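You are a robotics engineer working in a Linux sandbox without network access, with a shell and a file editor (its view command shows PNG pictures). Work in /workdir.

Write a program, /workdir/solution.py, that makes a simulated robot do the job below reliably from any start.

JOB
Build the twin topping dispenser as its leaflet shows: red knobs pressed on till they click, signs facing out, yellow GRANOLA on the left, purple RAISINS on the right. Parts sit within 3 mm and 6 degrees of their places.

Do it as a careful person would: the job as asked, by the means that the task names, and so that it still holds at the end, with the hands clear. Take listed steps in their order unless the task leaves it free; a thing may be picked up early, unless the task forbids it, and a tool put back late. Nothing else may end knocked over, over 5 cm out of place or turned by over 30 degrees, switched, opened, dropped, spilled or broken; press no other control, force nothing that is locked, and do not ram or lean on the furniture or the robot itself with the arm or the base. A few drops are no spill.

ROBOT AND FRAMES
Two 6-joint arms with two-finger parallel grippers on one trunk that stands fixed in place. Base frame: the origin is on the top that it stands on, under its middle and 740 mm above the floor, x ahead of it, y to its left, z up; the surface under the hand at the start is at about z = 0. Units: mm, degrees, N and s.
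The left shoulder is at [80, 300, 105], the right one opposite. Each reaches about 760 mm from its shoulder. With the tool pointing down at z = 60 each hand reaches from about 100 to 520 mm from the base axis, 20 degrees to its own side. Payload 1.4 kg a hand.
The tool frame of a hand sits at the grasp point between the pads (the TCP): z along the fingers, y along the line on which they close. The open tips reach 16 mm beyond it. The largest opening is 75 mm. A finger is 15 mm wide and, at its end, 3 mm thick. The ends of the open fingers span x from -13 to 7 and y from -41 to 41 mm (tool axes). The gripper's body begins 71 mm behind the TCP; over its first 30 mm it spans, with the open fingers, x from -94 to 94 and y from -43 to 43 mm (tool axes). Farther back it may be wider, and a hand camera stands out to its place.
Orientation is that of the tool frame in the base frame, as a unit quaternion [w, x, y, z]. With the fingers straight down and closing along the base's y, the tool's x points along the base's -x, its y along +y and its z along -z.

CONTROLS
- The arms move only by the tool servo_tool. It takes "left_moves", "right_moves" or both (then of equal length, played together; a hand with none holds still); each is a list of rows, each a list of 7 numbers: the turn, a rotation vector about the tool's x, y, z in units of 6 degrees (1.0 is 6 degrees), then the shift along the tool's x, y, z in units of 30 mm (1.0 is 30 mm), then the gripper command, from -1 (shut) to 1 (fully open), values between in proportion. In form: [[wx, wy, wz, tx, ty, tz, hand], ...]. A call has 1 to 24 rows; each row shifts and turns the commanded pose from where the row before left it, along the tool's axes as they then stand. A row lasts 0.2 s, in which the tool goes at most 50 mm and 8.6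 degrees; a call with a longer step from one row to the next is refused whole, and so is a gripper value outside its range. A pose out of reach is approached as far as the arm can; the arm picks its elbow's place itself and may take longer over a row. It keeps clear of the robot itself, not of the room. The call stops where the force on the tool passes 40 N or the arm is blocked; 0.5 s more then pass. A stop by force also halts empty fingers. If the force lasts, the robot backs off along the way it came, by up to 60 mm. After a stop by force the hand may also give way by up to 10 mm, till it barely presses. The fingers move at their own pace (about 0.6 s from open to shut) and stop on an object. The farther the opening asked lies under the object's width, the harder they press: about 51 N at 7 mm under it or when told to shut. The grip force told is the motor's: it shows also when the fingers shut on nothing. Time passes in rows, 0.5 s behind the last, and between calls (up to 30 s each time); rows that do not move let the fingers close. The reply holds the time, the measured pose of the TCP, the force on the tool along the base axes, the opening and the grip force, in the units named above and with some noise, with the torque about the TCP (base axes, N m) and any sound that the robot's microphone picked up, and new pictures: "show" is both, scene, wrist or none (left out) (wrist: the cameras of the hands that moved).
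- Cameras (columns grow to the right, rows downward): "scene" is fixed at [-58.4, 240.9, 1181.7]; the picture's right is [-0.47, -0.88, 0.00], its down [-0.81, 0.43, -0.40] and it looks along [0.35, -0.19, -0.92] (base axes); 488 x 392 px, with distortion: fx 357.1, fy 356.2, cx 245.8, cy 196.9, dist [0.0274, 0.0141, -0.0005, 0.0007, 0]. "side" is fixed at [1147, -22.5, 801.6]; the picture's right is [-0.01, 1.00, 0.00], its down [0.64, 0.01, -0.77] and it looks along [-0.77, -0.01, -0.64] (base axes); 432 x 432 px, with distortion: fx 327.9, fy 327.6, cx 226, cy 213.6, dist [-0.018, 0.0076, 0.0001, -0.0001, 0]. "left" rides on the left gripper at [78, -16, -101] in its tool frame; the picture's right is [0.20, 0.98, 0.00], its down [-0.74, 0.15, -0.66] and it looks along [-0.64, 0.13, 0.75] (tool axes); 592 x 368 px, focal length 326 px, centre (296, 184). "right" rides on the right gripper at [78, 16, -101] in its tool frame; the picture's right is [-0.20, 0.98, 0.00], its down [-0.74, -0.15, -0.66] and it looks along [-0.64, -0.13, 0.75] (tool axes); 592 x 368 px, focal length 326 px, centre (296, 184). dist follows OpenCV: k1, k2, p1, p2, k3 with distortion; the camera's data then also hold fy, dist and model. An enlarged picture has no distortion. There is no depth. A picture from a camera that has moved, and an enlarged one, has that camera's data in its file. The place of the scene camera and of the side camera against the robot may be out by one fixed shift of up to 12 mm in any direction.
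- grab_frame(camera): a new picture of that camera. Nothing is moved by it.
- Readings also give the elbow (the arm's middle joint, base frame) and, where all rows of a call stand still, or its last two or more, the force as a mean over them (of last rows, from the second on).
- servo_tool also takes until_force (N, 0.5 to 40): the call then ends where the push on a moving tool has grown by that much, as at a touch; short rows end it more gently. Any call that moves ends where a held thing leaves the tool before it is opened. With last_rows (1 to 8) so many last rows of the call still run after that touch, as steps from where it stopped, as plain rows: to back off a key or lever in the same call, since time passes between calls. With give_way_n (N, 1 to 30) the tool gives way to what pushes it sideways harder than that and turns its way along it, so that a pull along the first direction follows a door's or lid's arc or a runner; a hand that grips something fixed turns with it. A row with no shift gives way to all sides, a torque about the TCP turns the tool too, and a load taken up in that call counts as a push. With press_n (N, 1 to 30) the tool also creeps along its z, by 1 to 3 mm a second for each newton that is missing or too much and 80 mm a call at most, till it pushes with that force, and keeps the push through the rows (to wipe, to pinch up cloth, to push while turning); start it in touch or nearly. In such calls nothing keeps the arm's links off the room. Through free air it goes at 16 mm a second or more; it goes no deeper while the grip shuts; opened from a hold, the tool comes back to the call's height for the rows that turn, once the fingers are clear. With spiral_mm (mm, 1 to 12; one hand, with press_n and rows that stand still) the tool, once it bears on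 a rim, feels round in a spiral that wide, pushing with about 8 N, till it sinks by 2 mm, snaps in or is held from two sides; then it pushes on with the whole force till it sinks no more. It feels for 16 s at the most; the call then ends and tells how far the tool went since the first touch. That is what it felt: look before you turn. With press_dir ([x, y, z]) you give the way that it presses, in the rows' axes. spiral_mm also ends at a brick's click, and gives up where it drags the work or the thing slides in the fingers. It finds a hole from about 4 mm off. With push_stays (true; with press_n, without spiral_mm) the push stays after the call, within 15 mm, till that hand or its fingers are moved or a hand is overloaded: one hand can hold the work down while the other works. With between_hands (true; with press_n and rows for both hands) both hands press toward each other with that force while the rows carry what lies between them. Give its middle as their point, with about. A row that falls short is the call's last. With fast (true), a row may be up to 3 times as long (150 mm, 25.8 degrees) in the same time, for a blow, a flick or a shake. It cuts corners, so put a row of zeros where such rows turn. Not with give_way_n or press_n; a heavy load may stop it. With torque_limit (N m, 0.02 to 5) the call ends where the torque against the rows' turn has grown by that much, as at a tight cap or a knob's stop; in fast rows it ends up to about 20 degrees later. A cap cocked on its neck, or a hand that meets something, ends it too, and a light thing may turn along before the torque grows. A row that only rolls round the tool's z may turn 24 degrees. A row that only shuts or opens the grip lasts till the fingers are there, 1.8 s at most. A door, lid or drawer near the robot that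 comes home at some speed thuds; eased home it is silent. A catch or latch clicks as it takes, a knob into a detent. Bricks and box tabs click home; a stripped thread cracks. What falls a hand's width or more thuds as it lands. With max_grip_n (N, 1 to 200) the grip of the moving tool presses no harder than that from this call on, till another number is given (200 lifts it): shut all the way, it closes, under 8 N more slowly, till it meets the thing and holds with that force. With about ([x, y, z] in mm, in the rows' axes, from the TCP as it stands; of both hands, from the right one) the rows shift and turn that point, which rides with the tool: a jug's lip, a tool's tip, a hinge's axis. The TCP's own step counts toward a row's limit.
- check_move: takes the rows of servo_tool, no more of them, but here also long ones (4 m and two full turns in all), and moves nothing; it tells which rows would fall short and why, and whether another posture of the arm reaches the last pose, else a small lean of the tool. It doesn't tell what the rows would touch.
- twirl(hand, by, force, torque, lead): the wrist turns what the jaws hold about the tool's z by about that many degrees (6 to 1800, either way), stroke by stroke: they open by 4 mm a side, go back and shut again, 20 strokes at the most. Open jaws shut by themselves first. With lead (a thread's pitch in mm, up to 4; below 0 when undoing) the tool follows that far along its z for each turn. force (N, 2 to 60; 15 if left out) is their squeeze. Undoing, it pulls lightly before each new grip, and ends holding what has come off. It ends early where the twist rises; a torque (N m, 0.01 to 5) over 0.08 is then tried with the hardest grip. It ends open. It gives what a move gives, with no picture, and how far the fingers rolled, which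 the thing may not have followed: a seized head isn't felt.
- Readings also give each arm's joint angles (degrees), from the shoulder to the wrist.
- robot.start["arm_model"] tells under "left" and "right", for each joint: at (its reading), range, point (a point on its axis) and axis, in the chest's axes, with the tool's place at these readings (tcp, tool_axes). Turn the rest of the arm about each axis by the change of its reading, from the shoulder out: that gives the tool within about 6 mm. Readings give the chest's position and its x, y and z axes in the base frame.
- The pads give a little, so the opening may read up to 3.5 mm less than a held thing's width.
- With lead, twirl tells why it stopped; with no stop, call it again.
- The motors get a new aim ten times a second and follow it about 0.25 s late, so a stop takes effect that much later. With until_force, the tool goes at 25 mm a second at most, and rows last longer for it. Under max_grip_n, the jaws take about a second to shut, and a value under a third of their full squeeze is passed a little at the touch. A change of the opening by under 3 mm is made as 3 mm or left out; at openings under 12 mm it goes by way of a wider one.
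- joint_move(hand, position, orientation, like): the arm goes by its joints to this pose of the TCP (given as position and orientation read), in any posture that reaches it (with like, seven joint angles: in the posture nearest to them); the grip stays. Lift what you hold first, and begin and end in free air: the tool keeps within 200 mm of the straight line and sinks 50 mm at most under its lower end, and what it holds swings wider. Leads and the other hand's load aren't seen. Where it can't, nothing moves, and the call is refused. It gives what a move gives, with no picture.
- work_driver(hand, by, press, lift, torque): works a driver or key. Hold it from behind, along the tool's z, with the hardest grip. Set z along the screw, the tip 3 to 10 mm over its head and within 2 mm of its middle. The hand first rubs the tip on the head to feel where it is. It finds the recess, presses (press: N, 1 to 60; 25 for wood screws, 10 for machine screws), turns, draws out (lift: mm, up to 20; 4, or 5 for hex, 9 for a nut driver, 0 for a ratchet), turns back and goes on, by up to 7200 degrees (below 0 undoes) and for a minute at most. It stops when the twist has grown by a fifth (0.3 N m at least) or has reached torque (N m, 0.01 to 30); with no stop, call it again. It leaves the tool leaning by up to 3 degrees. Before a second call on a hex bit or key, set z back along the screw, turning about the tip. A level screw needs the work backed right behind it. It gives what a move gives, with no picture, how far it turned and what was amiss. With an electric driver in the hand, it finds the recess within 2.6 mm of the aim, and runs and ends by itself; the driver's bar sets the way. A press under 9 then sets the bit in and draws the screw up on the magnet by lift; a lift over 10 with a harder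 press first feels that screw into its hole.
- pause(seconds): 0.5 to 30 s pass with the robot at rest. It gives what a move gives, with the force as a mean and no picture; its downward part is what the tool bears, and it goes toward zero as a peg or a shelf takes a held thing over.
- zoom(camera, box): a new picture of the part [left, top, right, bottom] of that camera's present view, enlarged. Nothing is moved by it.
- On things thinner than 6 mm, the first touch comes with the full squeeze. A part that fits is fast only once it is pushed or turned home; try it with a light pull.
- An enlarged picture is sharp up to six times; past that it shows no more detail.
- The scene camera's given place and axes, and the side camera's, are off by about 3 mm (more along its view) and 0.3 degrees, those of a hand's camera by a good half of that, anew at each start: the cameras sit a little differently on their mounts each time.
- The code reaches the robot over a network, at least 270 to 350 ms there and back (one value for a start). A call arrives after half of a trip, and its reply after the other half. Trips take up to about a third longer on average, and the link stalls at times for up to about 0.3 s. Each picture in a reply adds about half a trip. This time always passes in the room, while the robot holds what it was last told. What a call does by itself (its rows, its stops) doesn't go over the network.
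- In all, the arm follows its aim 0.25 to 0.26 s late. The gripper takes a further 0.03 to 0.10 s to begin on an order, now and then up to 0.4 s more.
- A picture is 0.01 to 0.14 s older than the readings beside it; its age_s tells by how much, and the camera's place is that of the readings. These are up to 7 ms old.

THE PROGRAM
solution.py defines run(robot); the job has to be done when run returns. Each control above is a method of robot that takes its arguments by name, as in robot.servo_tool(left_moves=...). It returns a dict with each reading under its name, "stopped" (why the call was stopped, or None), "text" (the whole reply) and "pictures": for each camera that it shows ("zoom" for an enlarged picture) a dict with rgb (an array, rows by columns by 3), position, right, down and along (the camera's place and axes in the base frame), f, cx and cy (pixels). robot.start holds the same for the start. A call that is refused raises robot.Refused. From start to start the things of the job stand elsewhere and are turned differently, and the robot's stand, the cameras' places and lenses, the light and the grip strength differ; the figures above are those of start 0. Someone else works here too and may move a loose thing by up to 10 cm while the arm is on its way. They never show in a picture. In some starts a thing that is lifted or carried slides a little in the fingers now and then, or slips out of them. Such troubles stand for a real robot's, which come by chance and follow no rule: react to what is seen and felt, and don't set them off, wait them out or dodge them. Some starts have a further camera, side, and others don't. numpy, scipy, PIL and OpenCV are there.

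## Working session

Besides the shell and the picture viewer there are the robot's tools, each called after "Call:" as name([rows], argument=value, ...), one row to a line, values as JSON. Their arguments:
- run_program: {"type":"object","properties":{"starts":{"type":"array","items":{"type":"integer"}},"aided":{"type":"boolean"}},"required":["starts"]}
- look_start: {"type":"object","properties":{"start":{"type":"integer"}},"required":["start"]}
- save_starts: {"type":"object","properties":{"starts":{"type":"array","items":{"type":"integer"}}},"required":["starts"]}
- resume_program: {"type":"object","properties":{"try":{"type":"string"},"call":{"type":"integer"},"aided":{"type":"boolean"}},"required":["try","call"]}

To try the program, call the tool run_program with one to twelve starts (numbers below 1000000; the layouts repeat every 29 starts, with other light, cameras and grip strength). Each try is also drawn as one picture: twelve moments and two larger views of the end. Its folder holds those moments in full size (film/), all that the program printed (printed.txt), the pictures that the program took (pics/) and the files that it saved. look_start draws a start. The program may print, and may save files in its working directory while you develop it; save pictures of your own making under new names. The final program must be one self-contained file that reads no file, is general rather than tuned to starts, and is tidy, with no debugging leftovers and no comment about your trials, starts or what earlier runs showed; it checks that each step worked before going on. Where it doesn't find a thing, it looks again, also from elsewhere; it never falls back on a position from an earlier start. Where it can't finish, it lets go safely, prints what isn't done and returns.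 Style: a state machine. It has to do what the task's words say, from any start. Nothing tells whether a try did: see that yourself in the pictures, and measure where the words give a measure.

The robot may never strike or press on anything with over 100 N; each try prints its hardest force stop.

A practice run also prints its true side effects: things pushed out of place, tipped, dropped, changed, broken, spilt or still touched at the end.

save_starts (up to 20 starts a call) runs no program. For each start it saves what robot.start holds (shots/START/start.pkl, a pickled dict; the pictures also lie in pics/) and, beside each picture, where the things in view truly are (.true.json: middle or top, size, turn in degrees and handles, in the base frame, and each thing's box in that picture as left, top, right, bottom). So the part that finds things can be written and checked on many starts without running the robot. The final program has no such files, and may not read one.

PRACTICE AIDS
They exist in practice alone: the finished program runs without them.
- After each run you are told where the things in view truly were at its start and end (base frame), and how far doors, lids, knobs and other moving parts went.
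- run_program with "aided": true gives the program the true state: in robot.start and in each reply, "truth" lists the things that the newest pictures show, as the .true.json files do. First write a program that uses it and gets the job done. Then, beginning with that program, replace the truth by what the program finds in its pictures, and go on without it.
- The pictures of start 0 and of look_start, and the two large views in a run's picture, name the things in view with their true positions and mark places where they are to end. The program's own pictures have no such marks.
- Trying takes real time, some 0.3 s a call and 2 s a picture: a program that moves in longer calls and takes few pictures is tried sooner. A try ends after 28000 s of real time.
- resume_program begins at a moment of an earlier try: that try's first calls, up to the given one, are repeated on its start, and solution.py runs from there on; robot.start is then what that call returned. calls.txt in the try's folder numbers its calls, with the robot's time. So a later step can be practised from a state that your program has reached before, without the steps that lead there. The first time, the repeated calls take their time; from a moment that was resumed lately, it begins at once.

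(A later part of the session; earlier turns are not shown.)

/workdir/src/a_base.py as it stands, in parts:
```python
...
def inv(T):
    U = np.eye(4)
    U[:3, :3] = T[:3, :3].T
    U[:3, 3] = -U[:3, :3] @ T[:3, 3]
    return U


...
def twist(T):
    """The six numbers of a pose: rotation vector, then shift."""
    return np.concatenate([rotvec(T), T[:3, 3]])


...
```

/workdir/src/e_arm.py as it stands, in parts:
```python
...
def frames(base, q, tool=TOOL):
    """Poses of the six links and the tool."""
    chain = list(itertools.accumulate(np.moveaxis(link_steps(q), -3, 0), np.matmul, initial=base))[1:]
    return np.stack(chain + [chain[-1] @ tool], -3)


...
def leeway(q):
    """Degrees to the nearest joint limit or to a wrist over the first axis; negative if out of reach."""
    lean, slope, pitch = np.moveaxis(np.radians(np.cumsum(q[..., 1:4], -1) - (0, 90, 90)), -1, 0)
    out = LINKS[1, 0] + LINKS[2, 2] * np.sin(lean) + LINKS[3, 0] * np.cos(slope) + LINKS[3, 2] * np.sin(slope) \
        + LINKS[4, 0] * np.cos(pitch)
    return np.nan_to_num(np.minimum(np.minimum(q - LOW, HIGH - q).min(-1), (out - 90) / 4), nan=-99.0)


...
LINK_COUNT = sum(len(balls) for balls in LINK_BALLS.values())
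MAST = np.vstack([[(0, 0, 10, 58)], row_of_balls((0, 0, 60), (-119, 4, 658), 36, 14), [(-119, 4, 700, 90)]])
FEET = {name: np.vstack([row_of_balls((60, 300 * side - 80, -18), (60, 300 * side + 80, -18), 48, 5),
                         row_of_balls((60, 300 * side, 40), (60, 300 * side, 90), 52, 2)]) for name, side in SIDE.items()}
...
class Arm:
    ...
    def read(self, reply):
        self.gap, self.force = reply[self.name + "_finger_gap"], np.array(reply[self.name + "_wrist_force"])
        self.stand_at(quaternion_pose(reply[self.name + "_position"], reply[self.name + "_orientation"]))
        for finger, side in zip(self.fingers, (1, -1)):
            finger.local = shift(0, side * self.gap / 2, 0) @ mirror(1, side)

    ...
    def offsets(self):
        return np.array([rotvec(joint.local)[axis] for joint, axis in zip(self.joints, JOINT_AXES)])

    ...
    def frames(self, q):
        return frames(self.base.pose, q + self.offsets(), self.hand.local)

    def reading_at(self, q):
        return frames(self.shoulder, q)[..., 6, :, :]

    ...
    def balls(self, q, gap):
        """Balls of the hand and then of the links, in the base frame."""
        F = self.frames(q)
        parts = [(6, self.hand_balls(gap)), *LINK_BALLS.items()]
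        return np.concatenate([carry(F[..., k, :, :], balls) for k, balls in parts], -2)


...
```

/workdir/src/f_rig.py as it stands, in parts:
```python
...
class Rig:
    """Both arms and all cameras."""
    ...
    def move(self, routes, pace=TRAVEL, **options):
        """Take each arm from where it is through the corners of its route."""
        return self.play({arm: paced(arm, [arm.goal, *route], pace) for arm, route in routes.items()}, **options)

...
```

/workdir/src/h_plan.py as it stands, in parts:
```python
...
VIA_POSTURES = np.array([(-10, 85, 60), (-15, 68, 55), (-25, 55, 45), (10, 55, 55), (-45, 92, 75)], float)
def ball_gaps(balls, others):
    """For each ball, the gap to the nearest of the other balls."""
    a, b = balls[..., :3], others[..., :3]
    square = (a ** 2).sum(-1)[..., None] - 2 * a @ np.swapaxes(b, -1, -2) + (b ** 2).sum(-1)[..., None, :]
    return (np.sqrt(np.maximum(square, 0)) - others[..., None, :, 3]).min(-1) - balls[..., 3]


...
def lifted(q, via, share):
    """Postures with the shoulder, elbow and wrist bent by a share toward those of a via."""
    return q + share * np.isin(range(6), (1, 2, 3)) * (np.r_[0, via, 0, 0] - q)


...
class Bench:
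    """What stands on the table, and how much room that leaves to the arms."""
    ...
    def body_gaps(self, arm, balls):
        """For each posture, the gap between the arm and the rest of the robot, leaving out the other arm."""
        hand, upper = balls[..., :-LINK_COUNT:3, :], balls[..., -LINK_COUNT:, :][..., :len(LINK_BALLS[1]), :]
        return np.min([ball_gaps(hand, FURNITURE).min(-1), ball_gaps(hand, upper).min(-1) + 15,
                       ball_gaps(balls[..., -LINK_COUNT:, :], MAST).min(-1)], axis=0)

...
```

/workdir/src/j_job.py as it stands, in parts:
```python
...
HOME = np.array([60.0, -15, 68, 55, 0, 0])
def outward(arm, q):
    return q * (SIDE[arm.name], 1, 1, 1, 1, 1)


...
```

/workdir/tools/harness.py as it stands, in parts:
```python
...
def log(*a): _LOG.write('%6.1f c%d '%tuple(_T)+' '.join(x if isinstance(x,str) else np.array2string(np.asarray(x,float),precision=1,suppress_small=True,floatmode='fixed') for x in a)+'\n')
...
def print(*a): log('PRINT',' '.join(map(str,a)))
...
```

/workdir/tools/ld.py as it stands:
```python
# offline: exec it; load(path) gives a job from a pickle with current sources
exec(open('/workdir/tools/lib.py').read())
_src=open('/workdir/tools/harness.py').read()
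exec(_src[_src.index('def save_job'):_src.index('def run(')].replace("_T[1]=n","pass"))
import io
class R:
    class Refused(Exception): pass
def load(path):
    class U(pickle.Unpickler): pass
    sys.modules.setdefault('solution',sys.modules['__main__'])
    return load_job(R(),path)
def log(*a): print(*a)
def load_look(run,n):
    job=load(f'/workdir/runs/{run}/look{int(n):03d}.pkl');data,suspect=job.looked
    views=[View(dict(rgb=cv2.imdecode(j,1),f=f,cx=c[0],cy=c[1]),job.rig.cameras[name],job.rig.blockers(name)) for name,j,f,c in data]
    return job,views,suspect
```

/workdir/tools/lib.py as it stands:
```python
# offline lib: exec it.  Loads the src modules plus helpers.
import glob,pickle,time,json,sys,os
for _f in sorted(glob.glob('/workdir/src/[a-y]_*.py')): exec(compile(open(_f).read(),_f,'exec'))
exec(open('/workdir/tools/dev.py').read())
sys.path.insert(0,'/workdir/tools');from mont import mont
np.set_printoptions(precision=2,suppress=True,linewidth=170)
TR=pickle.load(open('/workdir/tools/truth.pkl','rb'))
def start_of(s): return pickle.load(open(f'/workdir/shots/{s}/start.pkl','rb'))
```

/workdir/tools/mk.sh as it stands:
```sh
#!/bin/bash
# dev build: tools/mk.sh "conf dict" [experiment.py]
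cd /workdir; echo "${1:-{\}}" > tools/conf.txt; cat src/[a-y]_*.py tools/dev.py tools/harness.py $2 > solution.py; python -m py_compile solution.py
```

```bash
cd /workdir && tail -32 runs/013_start4/log.txt | cut -c1-150
```

```text
 449.0 c328    mv r n17 lag [ -0.1  -0.0   0.2  -2.9  -0.6 -24.7] F [ 0.1  1.8 -2.2] gap 26.9
 450.0 c329    mv r n1 lag [ -0.0   0.1   0.3  -1.7   0.7 -24.8] F [-0.1  1.4 -1.6] gap 26.9
 451.1 c330    mv r n1 lag [ -0.1  -0.0  -0.1  -0.1   1.1 -25.1] F [-0.4  0.7 -1.0] gap 26.9
 451.1 c333   look71 ri+le+si 0.4s d [-0.3 -0.4  0.0  0.1  0.0 -0.2] sta 872/0.59 *pan 444/0.48 hou 114/0.69 chu 249/0.67 hop 56/0.50
 451.1 c333   miss [120.0 -20.0  40.0] [ 0.4 25.2  0.7]
 454.0 c334    mv r n1 lag [  0.1   0.1  -0.4   0.1   1.3 -26.0] F [ 0.1  1.1 -1.4] gap 26.9
 455.0 c335    mv r n1 lag [  0.1   0.2  -0.5  -0.6   0.6 -26.2] F [-0.3  0.0  0.2] gap 26.9
 456.2 c336    mv r n1 lag [ -0.1  -0.1   0.3   0.4   0.7 -25.8] F [-0.4  1.4 -2.5] gap 26.9
 456.2 c339   look72 ri+le+si 0.4s d [-0.1 -0.0 -0.0  0.0 -0.0  0.0] sta 878/0.59 *pan 449/0.48 hou 115/0.68 chu 249/0.67 hop 59/0.48
 456.2 c339   miss [120.0 -20.0  40.0] [ 0.8 25.6  0.4]
 459.2 c340    mv r n1 lag [ -0.2  -0.2   0.3   0.3  -0.2 -25.8] F [-0.2 -0.8 -0.9] gap 26.9
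 460.2 c341    mv r n1 lag [ -0.0  -0.1  -0.0   0.5   0.1 -25.1] F [-1.0 -1.1  0.2] gap 26.9
 461.2 c342    mv r n1 lag [  0.1  -0.1   0.0  -0.0   0.1 -24.8] F [ 0.6 -0.7 -0.3] gap 26.9
 461.2 c345   look73 ri+le+si 0.4s d [-0.1 -0.1 -0.0  0.1 -0.0 -0.0] sta 883/0.59 *pan 451/0.48 hou 114/0.68 chu 249/0.68 hop 53/0.53
 461.2 c345   miss [120.0 -20.0  40.0] [ 0.4 24.7  0.2]
 464.2 c346    mv r n1 lag [  0.1  -0.0   0.2  -0.6  -0.2 -24.8] F [-2.1  2.3 -2.6] gap 26.9
 465.3 c347    mv r n1 lag [  0.0  -0.0   0.0   0.8  -0.2 -24.5] F [ 0.5  0.8 -1.6] gap 26.9
 466.3 c348    mv r n1 lag [  0.1  -0.2  -0.1   0.1  -0.5 -24.2] F [-0.7  0.2 -0.2] gap 26.9
 466.3 c351   look74 ri+le+si 0.4s d [-0.0 -0.0 -0.0  0.0 -0.1 -0.0] sta 886/0.59 *pan 448/0.48 hou 111/0.69 chu 249/0.68 hop 48/0.51
 466.3 c351   miss [120.0 -20.0  40.0] [ 0.8 24.3  0.1]
 469.4 c352    mv r n1 lag [  0.1  -0.2  -0.1   0.3  -0.3 -24.3] F [-1.0  0.0 -0.5] gap 26.9
 470.4 c353    mv r n1 lag [  0.1  -0.2  -0.1   0.2  -0.3 -24.4] F [-1.2  0.5 -1.2] gap 26.9
 471.5 c354    mv r n1 lag [ -0.0   0.1   0.0  -0.0  -0.1 -24.6] F [ 0.2 -0.2 -0.9] gap 26.9
 471.5 c357   look75 ri+le+si 0.4s d [-0.0  0.0  0.0 -0.1  0.1 -0.0] sta 888/0.59 *pan 451/0.48 hou 112/0.70 chu 248/0.69 hop 47/0.51
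 471.5 c357   miss [120.0 -20.0  40.0] [ 1.6 24.9  0.2]
 477.7 c358    mv r n17 lag [ 17.3  -1.8  11.4  13.5  67.7 -46.8] F [ -4.7 -16.5   2.2] gap 27.2
 478.7 c359    mv r n1 lag [  8.6   1.3   2.6  -6.9  33.7 -39.8] F [-5.4 -8.7  0.6] gap 27.2
 479.8 c360    mv r n1 lag [  8.2   0.9   2.3  -5.9  34.0 -39.3] F [-0.2 -9.2 -1.4] gap 27.2
 479.8 c363   look76 ri+le+si 0.4s d [-0.2  0.2 -0.2  0.1  0.2 -0.6] sta 1134/0.09 pan 46/0.30 *pan 497/0.44 hou 161/0.60 chu 111/0.69 hop 111/0.35
 479.8 c363 PRINT line_up: the stand isn't where it was
 479.8 c363 == recover pan right st 1  cost 5.1 w 27 [120.0 -20.0  40.0] [0.0 0.0 0.0] cpu 44
 479.8 c363 END pan 0 [ 0.0 -0.8  0.5] 0.8
```

View /workdir/runs/013_start4/film.png

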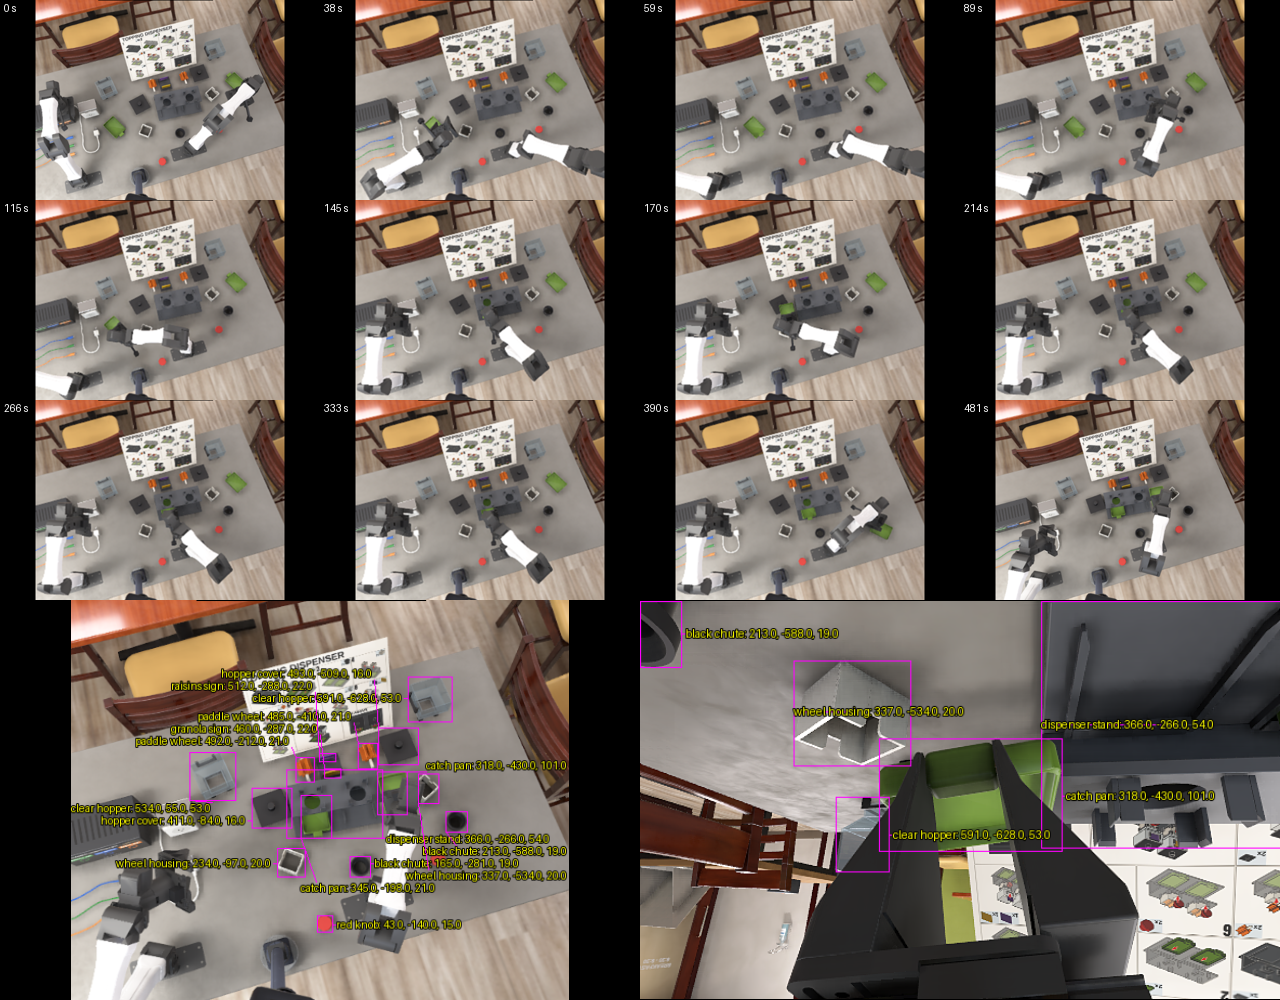

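```bash
cd /workdir && sed -n '/c282 /,/c328 /p' runs/013_start4/log.txt | cut -c1-110 | grep -v look; cat > /tmp/d.py <<'E'
exec(open('/workdir/tools/ld.py').read())
for n in (287,325,327):
    job=load(f'runs/013_start4/job{n}.pkl');a=job.arms[1]
    print(n,a.goal,a.q,a.trim,a.offsets(),job.bench.body_gaps(a,a.balls(a.goal,a.gap)))
E
python /tmp/d.py
```

```text
 392.6 c282 == carry pan right st 1  cost 5.5 w 27 [120.0 -20.0  40.0] [0.0 0.0 0.0] cpu 37
 395.4 c283    mv l n6 lag [ 0.0 -0.4  0.1  1.1 -0.2  0.1] F [ 1.0 -1.1  2.3] gap 74.9
 399.9 c284    mv r n18 lag [-0.8 -0.6  0.5  3.8 -2.3  2.7] F [ 1.0 -3.2  1.2] gap 26.9
 400.9 c285    mv r n1 lag [-0.5 -0.4  0.0  0.8 -2.2  2.6] F [ 0.5 -1.1  0.0] gap 26.9
 406.2 c287    mv r n18 lag [ 0.2 -0.3  0.1 -0.1  1.5 -0.1] F [ 0.4 -1.1  0.2] gap 26.9
 406.2 c287 == line_up pan right st 1  cost 5.1 w 27 [120.0 -20.0  40.0] [0.0 0.0 0.0] cpu 37
 407.5 c288    mv r n2 lag [-0.1 -0.6  0.1 -0.1 -0.0  0.8] F [ 0.3 -0.7 -0.5] gap 26.9
 407.5 c291   miss [120.0 -20.0  40.0] [ 1.9 -0.8  0.7]
 413.7 c292    mv r n17 lag [-0.2 -0.7 -0.6  1.0 -1.4  1.8] F [ 0.0 -1.5  0.4] gap 26.9
 413.7 c295   miss [ 0.0 -7.0 40.0] [ 2.1 -2.0  0.9]
 417.1 c296    mv r n5 lag [ -0.2  -0.1  -0.7   0.3  -1.0 -19.1] F [-0.1 -0.3 -0.2] gap 26.9
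 418.1 c297    mv r n1 lag [ -0.2  -0.1  -0.7   0.4  -1.2 -17.7] F [-2.7 -0.4 -1.8] gap 26.9
 419.2 c298    mv r n1 lag [ -0.2  -0.1  -0.7   0.5  -1.0 -17.6] F [-0.4 -0.5 -0.9] gap 26.9
 419.2 c301   miss [ 0.0 -7.0 10.0] [ 2.4 17.7  0.9]
 422.2 c302    mv r n1 lag [ -0.3   0.0  -0.8   0.3  -1.1 -17.8] F [ 0.0 -0.1  0.5] gap 26.9
 423.3 c303    mv r n1 lag [ -0.1  -0.4   0.2   1.1  -0.1 -17.1] F [-0.4  0.0  0.1] gap 26.9
 424.3 c304    mv r n1 lag [ -0.1  -0.3   0.0   0.6   0.1 -16.8] F [ 1.9 -0.1  0.3] gap 26.9
 424.3 c307   miss [ 0.0 -7.0 10.0] [ 0.6 16.2  0.5]
 427.4 c308    mv r n1 lag [ -0.1  -0.4   0.1   0.3  -0.4 -16.5] F [-1.1 -0.1  0.1] gap 26.9
 428.5 c309    mv r n1 lag [ -0.1  -0.4   0.1   0.3  -0.4 -16.5] F [-0.3 -0.8 -0.9] gap 26.9
 429.5 c310    mv r n1 lag [ -0.1  -0.4   0.1   0.3  -0.4 -16.5] F [-0.4  0.8 -0.2] gap 26.9
 429.5 c313   miss [ 0.0 -7.0 10.0] [ 0.6 16.2  0.5]
 432.6 c314    mv r n1 lag [ -0.1  -0.5   0.1   0.3  -0.5 -16.6] F [-0.6 -0.7 -0.7] gap 26.9
 433.6 c315    mv r n1 lag [ -0.1  -0.5   0.1   0.2  -0.5 -16.6] F [-0.4  0.2 -0.1] gap 26.9
 434.7 c316    mv r n1 lag [  0.0   0.1   0.1  -0.4   0.3 -17.3] F [ 1.3 -0.2  0.0] gap 26.9
 434.7 c319   miss [ 0.0 -7.0 10.0] [ 1.3 17.4  0.2]
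 437.9 c320    mv r n1 lag [  0.1   0.2   0.1  -0.5  -0.1 -17.0] F [ 1.1 -0.2 -0.3] gap 26.9
 439.0 c321    mv r n1 lag [  0.1   0.2   0.1  -0.5  -0.1 -17.0] F [ 1.7 -1.1 -0.8] gap 26.9
 440.0 c322    mv r n1 lag [  0.1  -0.1  -0.0  -0.5  -0.2 -16.5] F [ 0.7 -1.4  0.2] gap 26.9
 440.0 c325   miss [ 0.0 -7.0 10.0] [ 0.8 16.7  0.1]
 440.0 c325 == insert pan right st 1  cost 5.1 w 27 [120.0 -20.0  40.0] [0.0 0.0 0.0] cpu 41
 443.2 c326    mv r n4 lag [  0.0  -0.1   0.0  -0.5   0.5 -26.2] F [-0.6 -0.7 -0.6] gap 26.9
 443.2 c326   miss [ 0.0 -7.0  0.5] [ 0.7 26.1  0.1]
 444.7 c327    mv r n3 lag [ -0.1  -0.3   0.1   0.4   0.6 -22.6] F [ 0.6  0.8 -2.3] gap 26.9
 444.7 c327 == line_up pan right st 1  cost 5.1 w 27 [120.0 -20.0  40.0] [0.0 0.0 0.0] cpu 41
 449.0 c328    mv r n17 lag [ -0.1  -0.0   0.2  -2.9  -0.6 -24.7] F [ 0.1  1.8 -2.2] gap 26.9
287 [-58.09 -11.69 126.48  47.43  19.12 -49.  ] [-57.99 -11.41 126.21  47.4   18.71 -48.92] [-0.14 -0.17  0.35  0.58 -0.25  0.16] [-0.46 -0.05 -0.06  2.17  2.76 -2.86] 109.24115258018418
325 [-27.72 -30.87 146.36  37.84   7.62 -19.6 ] [-27.65 -31.42 142.78  41.98   7.56 -19.49] [ -0.77  -1.75  -0.88   2.11  -4.22 -22.  ] [-0.5  -0.05 -0.06  2.15  2.78 -2.89] 5.335988594366135
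327 [-27.61 -30.87 146.39  37.8    7.5  -19.47] [-27.8  -31.56 141.42  43.77   7.51 -19.55] [ -0.77  -1.75  -0.88   2.11  -4.22 -22.  ] [-0.5  -0.05 -0.06  2.15  2.78 -2.89] 5.135626217554062
```

```bash
cd /workdir && cat > tools/x1.py <<'E'
def run(robot):
    rig=Rig(robot);arm=rig.arms['right'];b=Bench(rig);rng=np.random.default_rng(1);out=[]
    rig.move({a:[lifted(a.q,VIA_POSTURES[0],1),outward(a,HOME)] for a in rig.arms.values()})
    rig.move({arm:[np.array([0,-10,100,70,0,0.])]})
    while len(out)<330:
        q=rng.uniform((-110,-60,60,-40,-80,-115),(130,40,175,88,80,115))
        if leeway(q)<3: continue
        g=b.body_gaps(arm,arm.balls(q,40.))
        if g>10 or arm.frames(q)[6][2,3]<0: continue
        qs=arm.goal+(q-arm.goal)*(1-np.linspace(1,0,25)[1:,None]**2)
        if leeway(qs).min()<2: continue
        poses=[arm.aim,*arm.reading_at(qs)];steps=[twist(inv(a)@c) for a,c in itertools.pairwise(poses)]
        try: r=robot.check_move(right_moves=[[*(s[:3]/6).tolist(),*(s[3:]/30).tolist(),0.] for s in steps])
        except robot.Refused as e: r=dict(text='REF '+str(e))
        out.append((qs,{k:v for k,v in r.items() if k!='pictures'}))
    pickle.dump((out,rig.arms['left'].q),open('probe.pkl','wb'))
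    # a real shortfall, high above the table: toward the mast
    for k in range(3):
        r=robot.servo_tool(right_moves=[[0,0,0,0,0,0,1]]);log(r['text'])
        D=inv(arm.aim)[:3,:3]@np.array([0,0,30.])
        r=robot.servo_tool(right_moves=[[0,0,0,*(D/30).tolist(),1]]*4);log(r['text']);log(str({k:v for k,v in r.items() if k not in('text','pictures')}))
E
tools/mk.sh "{}" tools/x1.py
```

```text
(no output)
```

Call:
run_program(starts=[0])

```text
start 0: the program ran to its end; ended at 131 s after 338 calls; force stops 0; side effects: none; picture: runs/014_start0/film.png
truly, at the start (base frame, mm): dispenser stand middle [334.0, 2.0, 54.0], turned -93.0 degrees; catch pan middle [353.0, 309.0, 11.0], turned -80.0 degrees; black chute middle [279.0, 196.0, 19.0], turned -69.0 degrees; wheel housing middle [104.0, 75.0, 20.0], turned 23.0 degrees; paddle wheel middle [492.0, 72.0, 21.0], turned -90.0 degrees; clear hopper middle [575.0, 398.0, 53.0], turned -156.0 degrees; granola sign middle [458.0, -7.0, 22.0], turned -102.0 degrees; hopper cover middle [485.0, 195.0, 16.0], turned -90.0 degrees; catch pan middle [406.0, -384.0, 11.0], turned -153.0 degrees; black chute middle [239.0, -218.0, 19.0], turned 164.0 degrees; wheel housing middle [323.0, -189.0, 20.0], turned 87.0 degrees; paddle wheel middle [480.0, -104.0, 21.0], turned -87.0 degrees; clear hopper middle [620.0, -384.0, 53.0], turned 120.0 degrees; raisins sign middle [509.0, -19.0, 22.0], turned -102.0 degrees; hopper cover middle [485.0, -215.0, 16.0], turned -90.0 degrees; red knob middle [138.0, 177.0, 15.0], turned 55.0 degrees
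truly, at the end (base frame, mm): dispenser stand middle [334.0, 2.0, 54.0], turned -93.0 degrees; catch pan middle [353.0, 309.0, 11.0], turned -80.0 degrees; black chute middle [279.0, 196.0, 19.0], turned -69.0 degrees; wheel housing middle [104.0, 75.0, 20.0], turned 23.0 degrees; paddle wheel middle [492.0, 72.0, 21.0], turned -90.0 degrees; clear hopper middle [575.0, 398.0, 53.0], turned -156.0 degrees; granola sign middle [458.0, -7.0, 22.0], turned -102.0 degrees; hopper cover middle [485.0, 195.0, 16.0], turned -90.0 degrees; catch pan middle [406.0, -384.0, 11.0], turned -153.0 degrees; black chute middle [239.0, -218.0, 19.0], turned 164.0 degrees; wheel housing middle [323.0, -189.0, 20.0], turned 87.0 degrees; paddle wheel middle [480.0, -104.0, 21.0], turned -87.0 degrees; clear hopper middle [620.0, -384.0, 53.0], turned 120.0 degrees; raisins sign middle [509.0, -19.0, 22.0], turned -102.0 degrees; hopper cover middle [485.0, -215.0, 16.0], turned -90.0 degrees; red knob middle [138.0, 177.0, 15.0], turned 55.0 degrees
```

```bash
cd /workdir && python - <<'E'
import pickle,re,collections
out,ql=pickle.load(open('runs/014_start0/probe.pkl','rb'))
for qs,r in out[:3]: print(r)
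c=collections.Counter(re.sub(r'-?\d+(\.\d+)?','N',l)[:150] for qs,r in out for l in re.split(r'[\n;]',r['text']))
for k,v in c.most_common(14): print(v,k)
E
tail -30 runs/014_start0/log.txt | cut -c1-700 | tail -14
```

```text
{'stopped': None, 'text': 'every row is in reach', 'every row is in reach': ''}
{'stopped': None, 'text': "right hand would fall short: row 14, 15, 16, 17, 18, 19, 20, 21, 22, 23 (row 14: the arm would meet the robot's body; short by 5.0 mm and 1.0 degrees; no clear posture reaches the last pose from here; it does with the tool turned by [13.0, -6.0, 4.0] degrees about the base axes)", 'right hand would fall short': "row 14, 15, 16, 17, 18, 19, 20, 21, 22, 23 (row 14: the arm would meet the robot's body; short by 5.0 mm and 1.0 degrees; no clear posture reaches the last pose from here; it does with the tool turned by [13.0, -6.0, 4.0] degrees about the base axes)"}
{'stopped': None, 'text': "right hand would fall short: row 10, 11, 12, 13, 14, 15, 16, 17, 18, 19, 20, 21, 22, 23, 24 (row 10: the arm would meet the robot's body; short by 24.0 mm and 6.0 degrees; no clear posture reaches the last pose from here; it does with the tool turned by [4.0, -27.0, -11.0] degrees about the base axes)", 'right hand would fall short': "row 10, 11, 12, 13, 14, 15, 16, 17, 18, 19, 20, 21, 22, 23, 24 (row 10: the arm would meet the robot's body; short by 24.0 mm and 6.0 degrees; no clear posture reaches the last pose from here; it does with the tool turned by [4.0, -27.0, -11.0] degrees about the base axes)"}
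268  short by N mm and N degrees
127  no clear posture reaches the last pose from here
127  it does with the tool turned by [N, N, N] degrees about the base axes)
110  no clear posture reaches the last pose from here)
62 every row is in reach
31  another posture of the arm reaches the last pose)
26 right hand would fall short: row N, N, N, N, N, N, N, N, N, N (row N: the arm would meet the robot's body
26 right hand would fall short: row N, N, N, N, N, N, N, N, N, N, N, N (row N: the arm would meet the robot's body
25 right hand would fall short: row N, N, N, N, N, N, N, N (row N: the arm would meet the robot's body
22 right hand would fall short: row N, N, N, N, N, N, N, N, N (row N: the arm would meet the robot's body
21 right hand would fall short: row N, N, N, N, N, N, N, N, N, N, N (row N: the arm would meet the robot's body
20 right hand would fall short: row N, N, N, N, N, N, N (row N: the arm would meet the robot's body
19 right hand would fall short: row N, N, N, N, N, N, N, N, N, N, N, N, N (row N: the arm would meet the robot's body
18 right hand would fall short: row N, N, N, N, N, N, N, N, N, N, N, N, N, N (row N: the arm would meet the robot's body
left_elbow: [36.1, 260.0, 360.0]
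right_position: [321.0, -299.4, 261.9]
right_orientation: [0.178, 0.0, 0.984, 0.0]
right_wrist_force: [0.6, -0.4, 0.5]
right_wrist_torque: [0.04, 0.01, 0.03]
right_finger_gap: 75.0
right_grip_force: 0.1
right_joint angles: [0.2, -3.5, 0.0, 75.2, 87.7, 90.0, 0.1]
right_elbow: [63.9, -299.9, 369.1]
right hand out of reach, approached as far as the arm can: row 1 (row 1: joint 4 at its end (1 is at the shoulder); short by 28.0 mm and 0.0 degrees)
right joints allow a turn about the tool's z of: [120.0, -120.0]
chest position: [-0.0, -0.2, 105.1]
chest axes: [[1.0, 0.0, 0.0], [0.0, 1.0, 0.0], [0.0, 0.0, 1.0]]
   8.6 c2 {'stopped': None, 't': 131.1, 'left_position': [224.2, 582.6, 438.8], 'left_orientation': [0.507, -0.404, 0.703, 0.293], 'left_wrist_force': [0.7, 0.5, -0.6], 'left_wrist_torque': [0.04, 0.01, 0.01], 'left_finger_gap': 75.0, 'left_grip_force': 0.0, 'left_joint angles': [-59.8, -14.7, 0.0, 67.6, 55.4, 90.2, 0.0], 'left_elbow': [36.1, 260.0, 360.0], 'right_position': [321.0, -299.4, 261.9], 'right_orientation': [0.178, 0.0, 0.984, 0.0], 'right_wrist_force': [0.6, -0.4, 0.5], 'right_wrist_torque': [0.04, 0.01, 0.03], 'right_finger_gap': 75.0, 'right_grip_force': 0.1, 'right_joint angles': [0.2, -3.5, 0.0, 75.2, 87.7, 90.0, 0.1], 'right_elbow': [63.9, -299.9, 369.1], 'right hand out of
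```

```bash
cd /workdir && cat > /tmp/d.py <<'E'
import re
exec(open('/workdir/tools/ld.py').read())
out,ql=pickle.load(open('runs/014_start0/probe.pkl','rb'))
r=R();r.start=start_of(0);rig=Rig(r);b=Bench(rig);arm=rig.arms['right']
ok=[];bad=[]
for qs,r in out:
    m=re.search(r'\(row (\d+): ([^;]*);',r['text'])
    k=int(m.group(1))-1 if m else 24
    ok+=list(qs[max(k-3,0):k])
    if m and 'body' in m.group(2): bad.append(qs[k])
    elif m: print(m.group(2))
ok,bad=np.array(ok),np.array(bad);pickle.dump((ok,bad),open('/tmp/okbad.pkl','wb'))
def comps(q):
    balls=arm.balls(q,np.full(len(q),75.));hand=balls[:,:-LINK_COUNT];L=balls[:,-LINK_COUNT:]
    return np.c_[ball_gaps(hand,MAST).min(1),ball_gaps(hand,FEET['right'][:5]).min(1),ball_gaps(hand,FEET['right'][5:]).min(1),ball_gaps(hand,L[:,:7]).min(1),ball_gaps(L,MAST).min(1),ball_gaps(L[:,13:],FEET['right'][5:]).min(1)]
A,B=comps(ok),comps(bad)
print('ok min pct',np.percentile(A,[0,1,3,10],axis=0))
for k in range(6):
    s=B.argmin(1)==k;print(k,s.sum(),np.percentile(B[s,k],[0,10,50,90,100]) if s.any() else '')
E
python /tmp/d.py
```

```text
the arm would meet the other arm
the arm would meet the other arm
the arm would meet the other arm
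the arm would meet the other arm
the arm would meet the other arm
the arm would meet the other arm
the arm would meet the other arm
the arm would meet the other arm
the arm would meet the other arm
the arm would meet the other arm
the arm would meet the other arm
the arm would meet the other arm
the arm would meet the other arm
the arm would meet the other arm
the arm would meet the other arm
the arm would meet the other arm
the arm would meet the other arm
the arm would meet the other arm
the arm would meet the other arm
the arm would meet the other arm
the arm would meet the other arm
the arm would meet the other arm
the arm would meet the other arm
ok min pct [[-53.71 -30.17 -10.91 -19.93 -50.84  70.26]
 [-41.86 -21.91   2.62  -6.54 -37.58  83.03]
 [-33.39  -2.89  12.64  -2.27 -30.24 114.66]
 [-22.91  27.19  24.69   4.49  -9.1  142.02]]
0 116 [-55.71 -38.09 -25.94  -5.85  96.77]
1 24 [-39.64 -21.64   1.41  16.45  27.05]
2 5 [-19.82 -19.43 -12.35   3.26  10.9 ]
3 61 [-19.96 -12.76  -7.27  -0.23  22.11]
4 39 [-61.3  -54.83 -38.48 -16.76  83.7 ]
5 0 
```

```bash
cd /workdir && cat >> /tmp/d.py <<'E'
print()
for q,c in zip(bad,B):
    if c.min()>3:
        T=arm.frames(q)[6];bl=arm.balls(q,75.);print(q.round(),c.round(),T[:3,3].round(),'lowest',(bl[:,2]-bl[:,3]).min().round())
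print(comps(np.array([[-27.72,-30.87,146.36,37.84,7.62,-19.6],[-27.65,-31.42,142.78,41.98,7.56,-19.49]])))
E
python /tmp/d.py | grep -v other | tail -42
```

```text
ok min pct [[-53.71 -30.17 -10.91 -19.93 -50.84  70.26]
 [-41.86 -21.91   2.62  -6.54 -37.58  83.03]
 [-33.39  -2.89  12.64  -2.27 -30.24 114.66]
 [-22.91  27.19  24.69   4.49  -9.1  142.02]]
0 116 [-55.71 -38.09 -25.94  -5.85  96.77]
1 24 [-39.64 -21.64   1.41  16.45  27.05]
2 5 [-19.82 -19.43 -12.35   3.26  10.9 ]
3 61 [-19.96 -12.76  -7.27  -0.23  22.11]
4 39 [-61.3  -54.83 -38.48 -16.76  83.7 ]
5 0 

[-56.  17. 147.  52. -67. -81.] [357.   8.  60.  68. 230. 114.] [   9. -528.   61.] lowest -23.0
[-24.  10. 132.  76. -13. -65.] [307.  27.  35.  29. 224. 152.] [ 129. -412.   41.] lowest 6.0
[ 30.   5. 131.  77.  16.  24.] [132.  37.  26.  19. 207. 159.] [ 115. -195.   65.] lowest 48.0
[-44.  -6. 134.  74.  -9.  32.] [298.  27.  29.  22. 228. 151.] [ 129. -372.   54.] lowest 26.0
[ 30.  29. 137.  82. -32.  68.] [148.   4.  14.   8. 207. 113.] [ 120. -328.   40.] lowest -26.0
[ 36. -27. 148.  56.  24.  31.] [ 95.   7.  29.  14. 205. 111.] [  99. -162.   47.] lowest 16.0
[-29.  19. 129.  77. -30.  64.] [286.  24.  44.  41. 225. 161.] [ 124. -392.   25.] lowest -17.0
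[-92.  21. 128.  80.  59. -84.] [341.  17.  45.  36. 231. 165.] [ 176. -445.   49.] lowest 8.0
[ 79.  25. 102.   0.  41. -50.] [117. 305. 348. 240.  84. 347.] [ 78. 227.  81.] lowest 38.0
[-51. -13. 146.  51.  51. -64.] [321.  14.  28.  26. 203. 128.] [ 235. -347.   32.] lowest 2.0
[ 46.  14. 136.  67.  28.  61.] [ 57.   9.  50.  44. 173. 144.] [  61. -138.   30.] lowest -7.0
[ 57.  -7. 142.  57.  30.  32.] [ 47.  12.  51.  37. 147. 137.] [  40. -139.   45.] lowest 16.0
[-88.  30. 124.  71. -69.  55.] [354.   7.  56.  56. 231. 189.] [ -74. -481.   37.] lowest -10.0
[ 82. -43. 156.  33. -43.  23.] [116.  14.  17.   7.  86. 108.] [ 185. -145.   65.] lowest 39.0
[ 55.  19. 142.  74. -37. -55.] [148.  23.  11.  12. 121. 106.] [ 208. -311.   56.] lowest -13.0
[-68. -51. 159.  28. -69.  15.] [316.  20.  15.   6.  48. 100.] [ -29. -483.  119.] lowest 49.0
[-35.  33. 144.  56. -70. -13.] [355.   4.  47.  12. 226. 103.] [  61. -494.   46.] lowest -61.0
[-44.   6. 133.  70.  -1.  18.] [311.  10.  29.  18. 228. 157.] [ 140. -361.   32.] lowest 9.0
[ 70.  34. 110. -24.  67. -23.] [ 97. 265. 338. 241. 121. 318.] [ 88. 194.  49.] lowest -31.0
[[307.78  68.83  10.86  -7.6  162.51 144.82]
 [312.55  84.14  15.91  -4.97 161.56 155.51]]
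```

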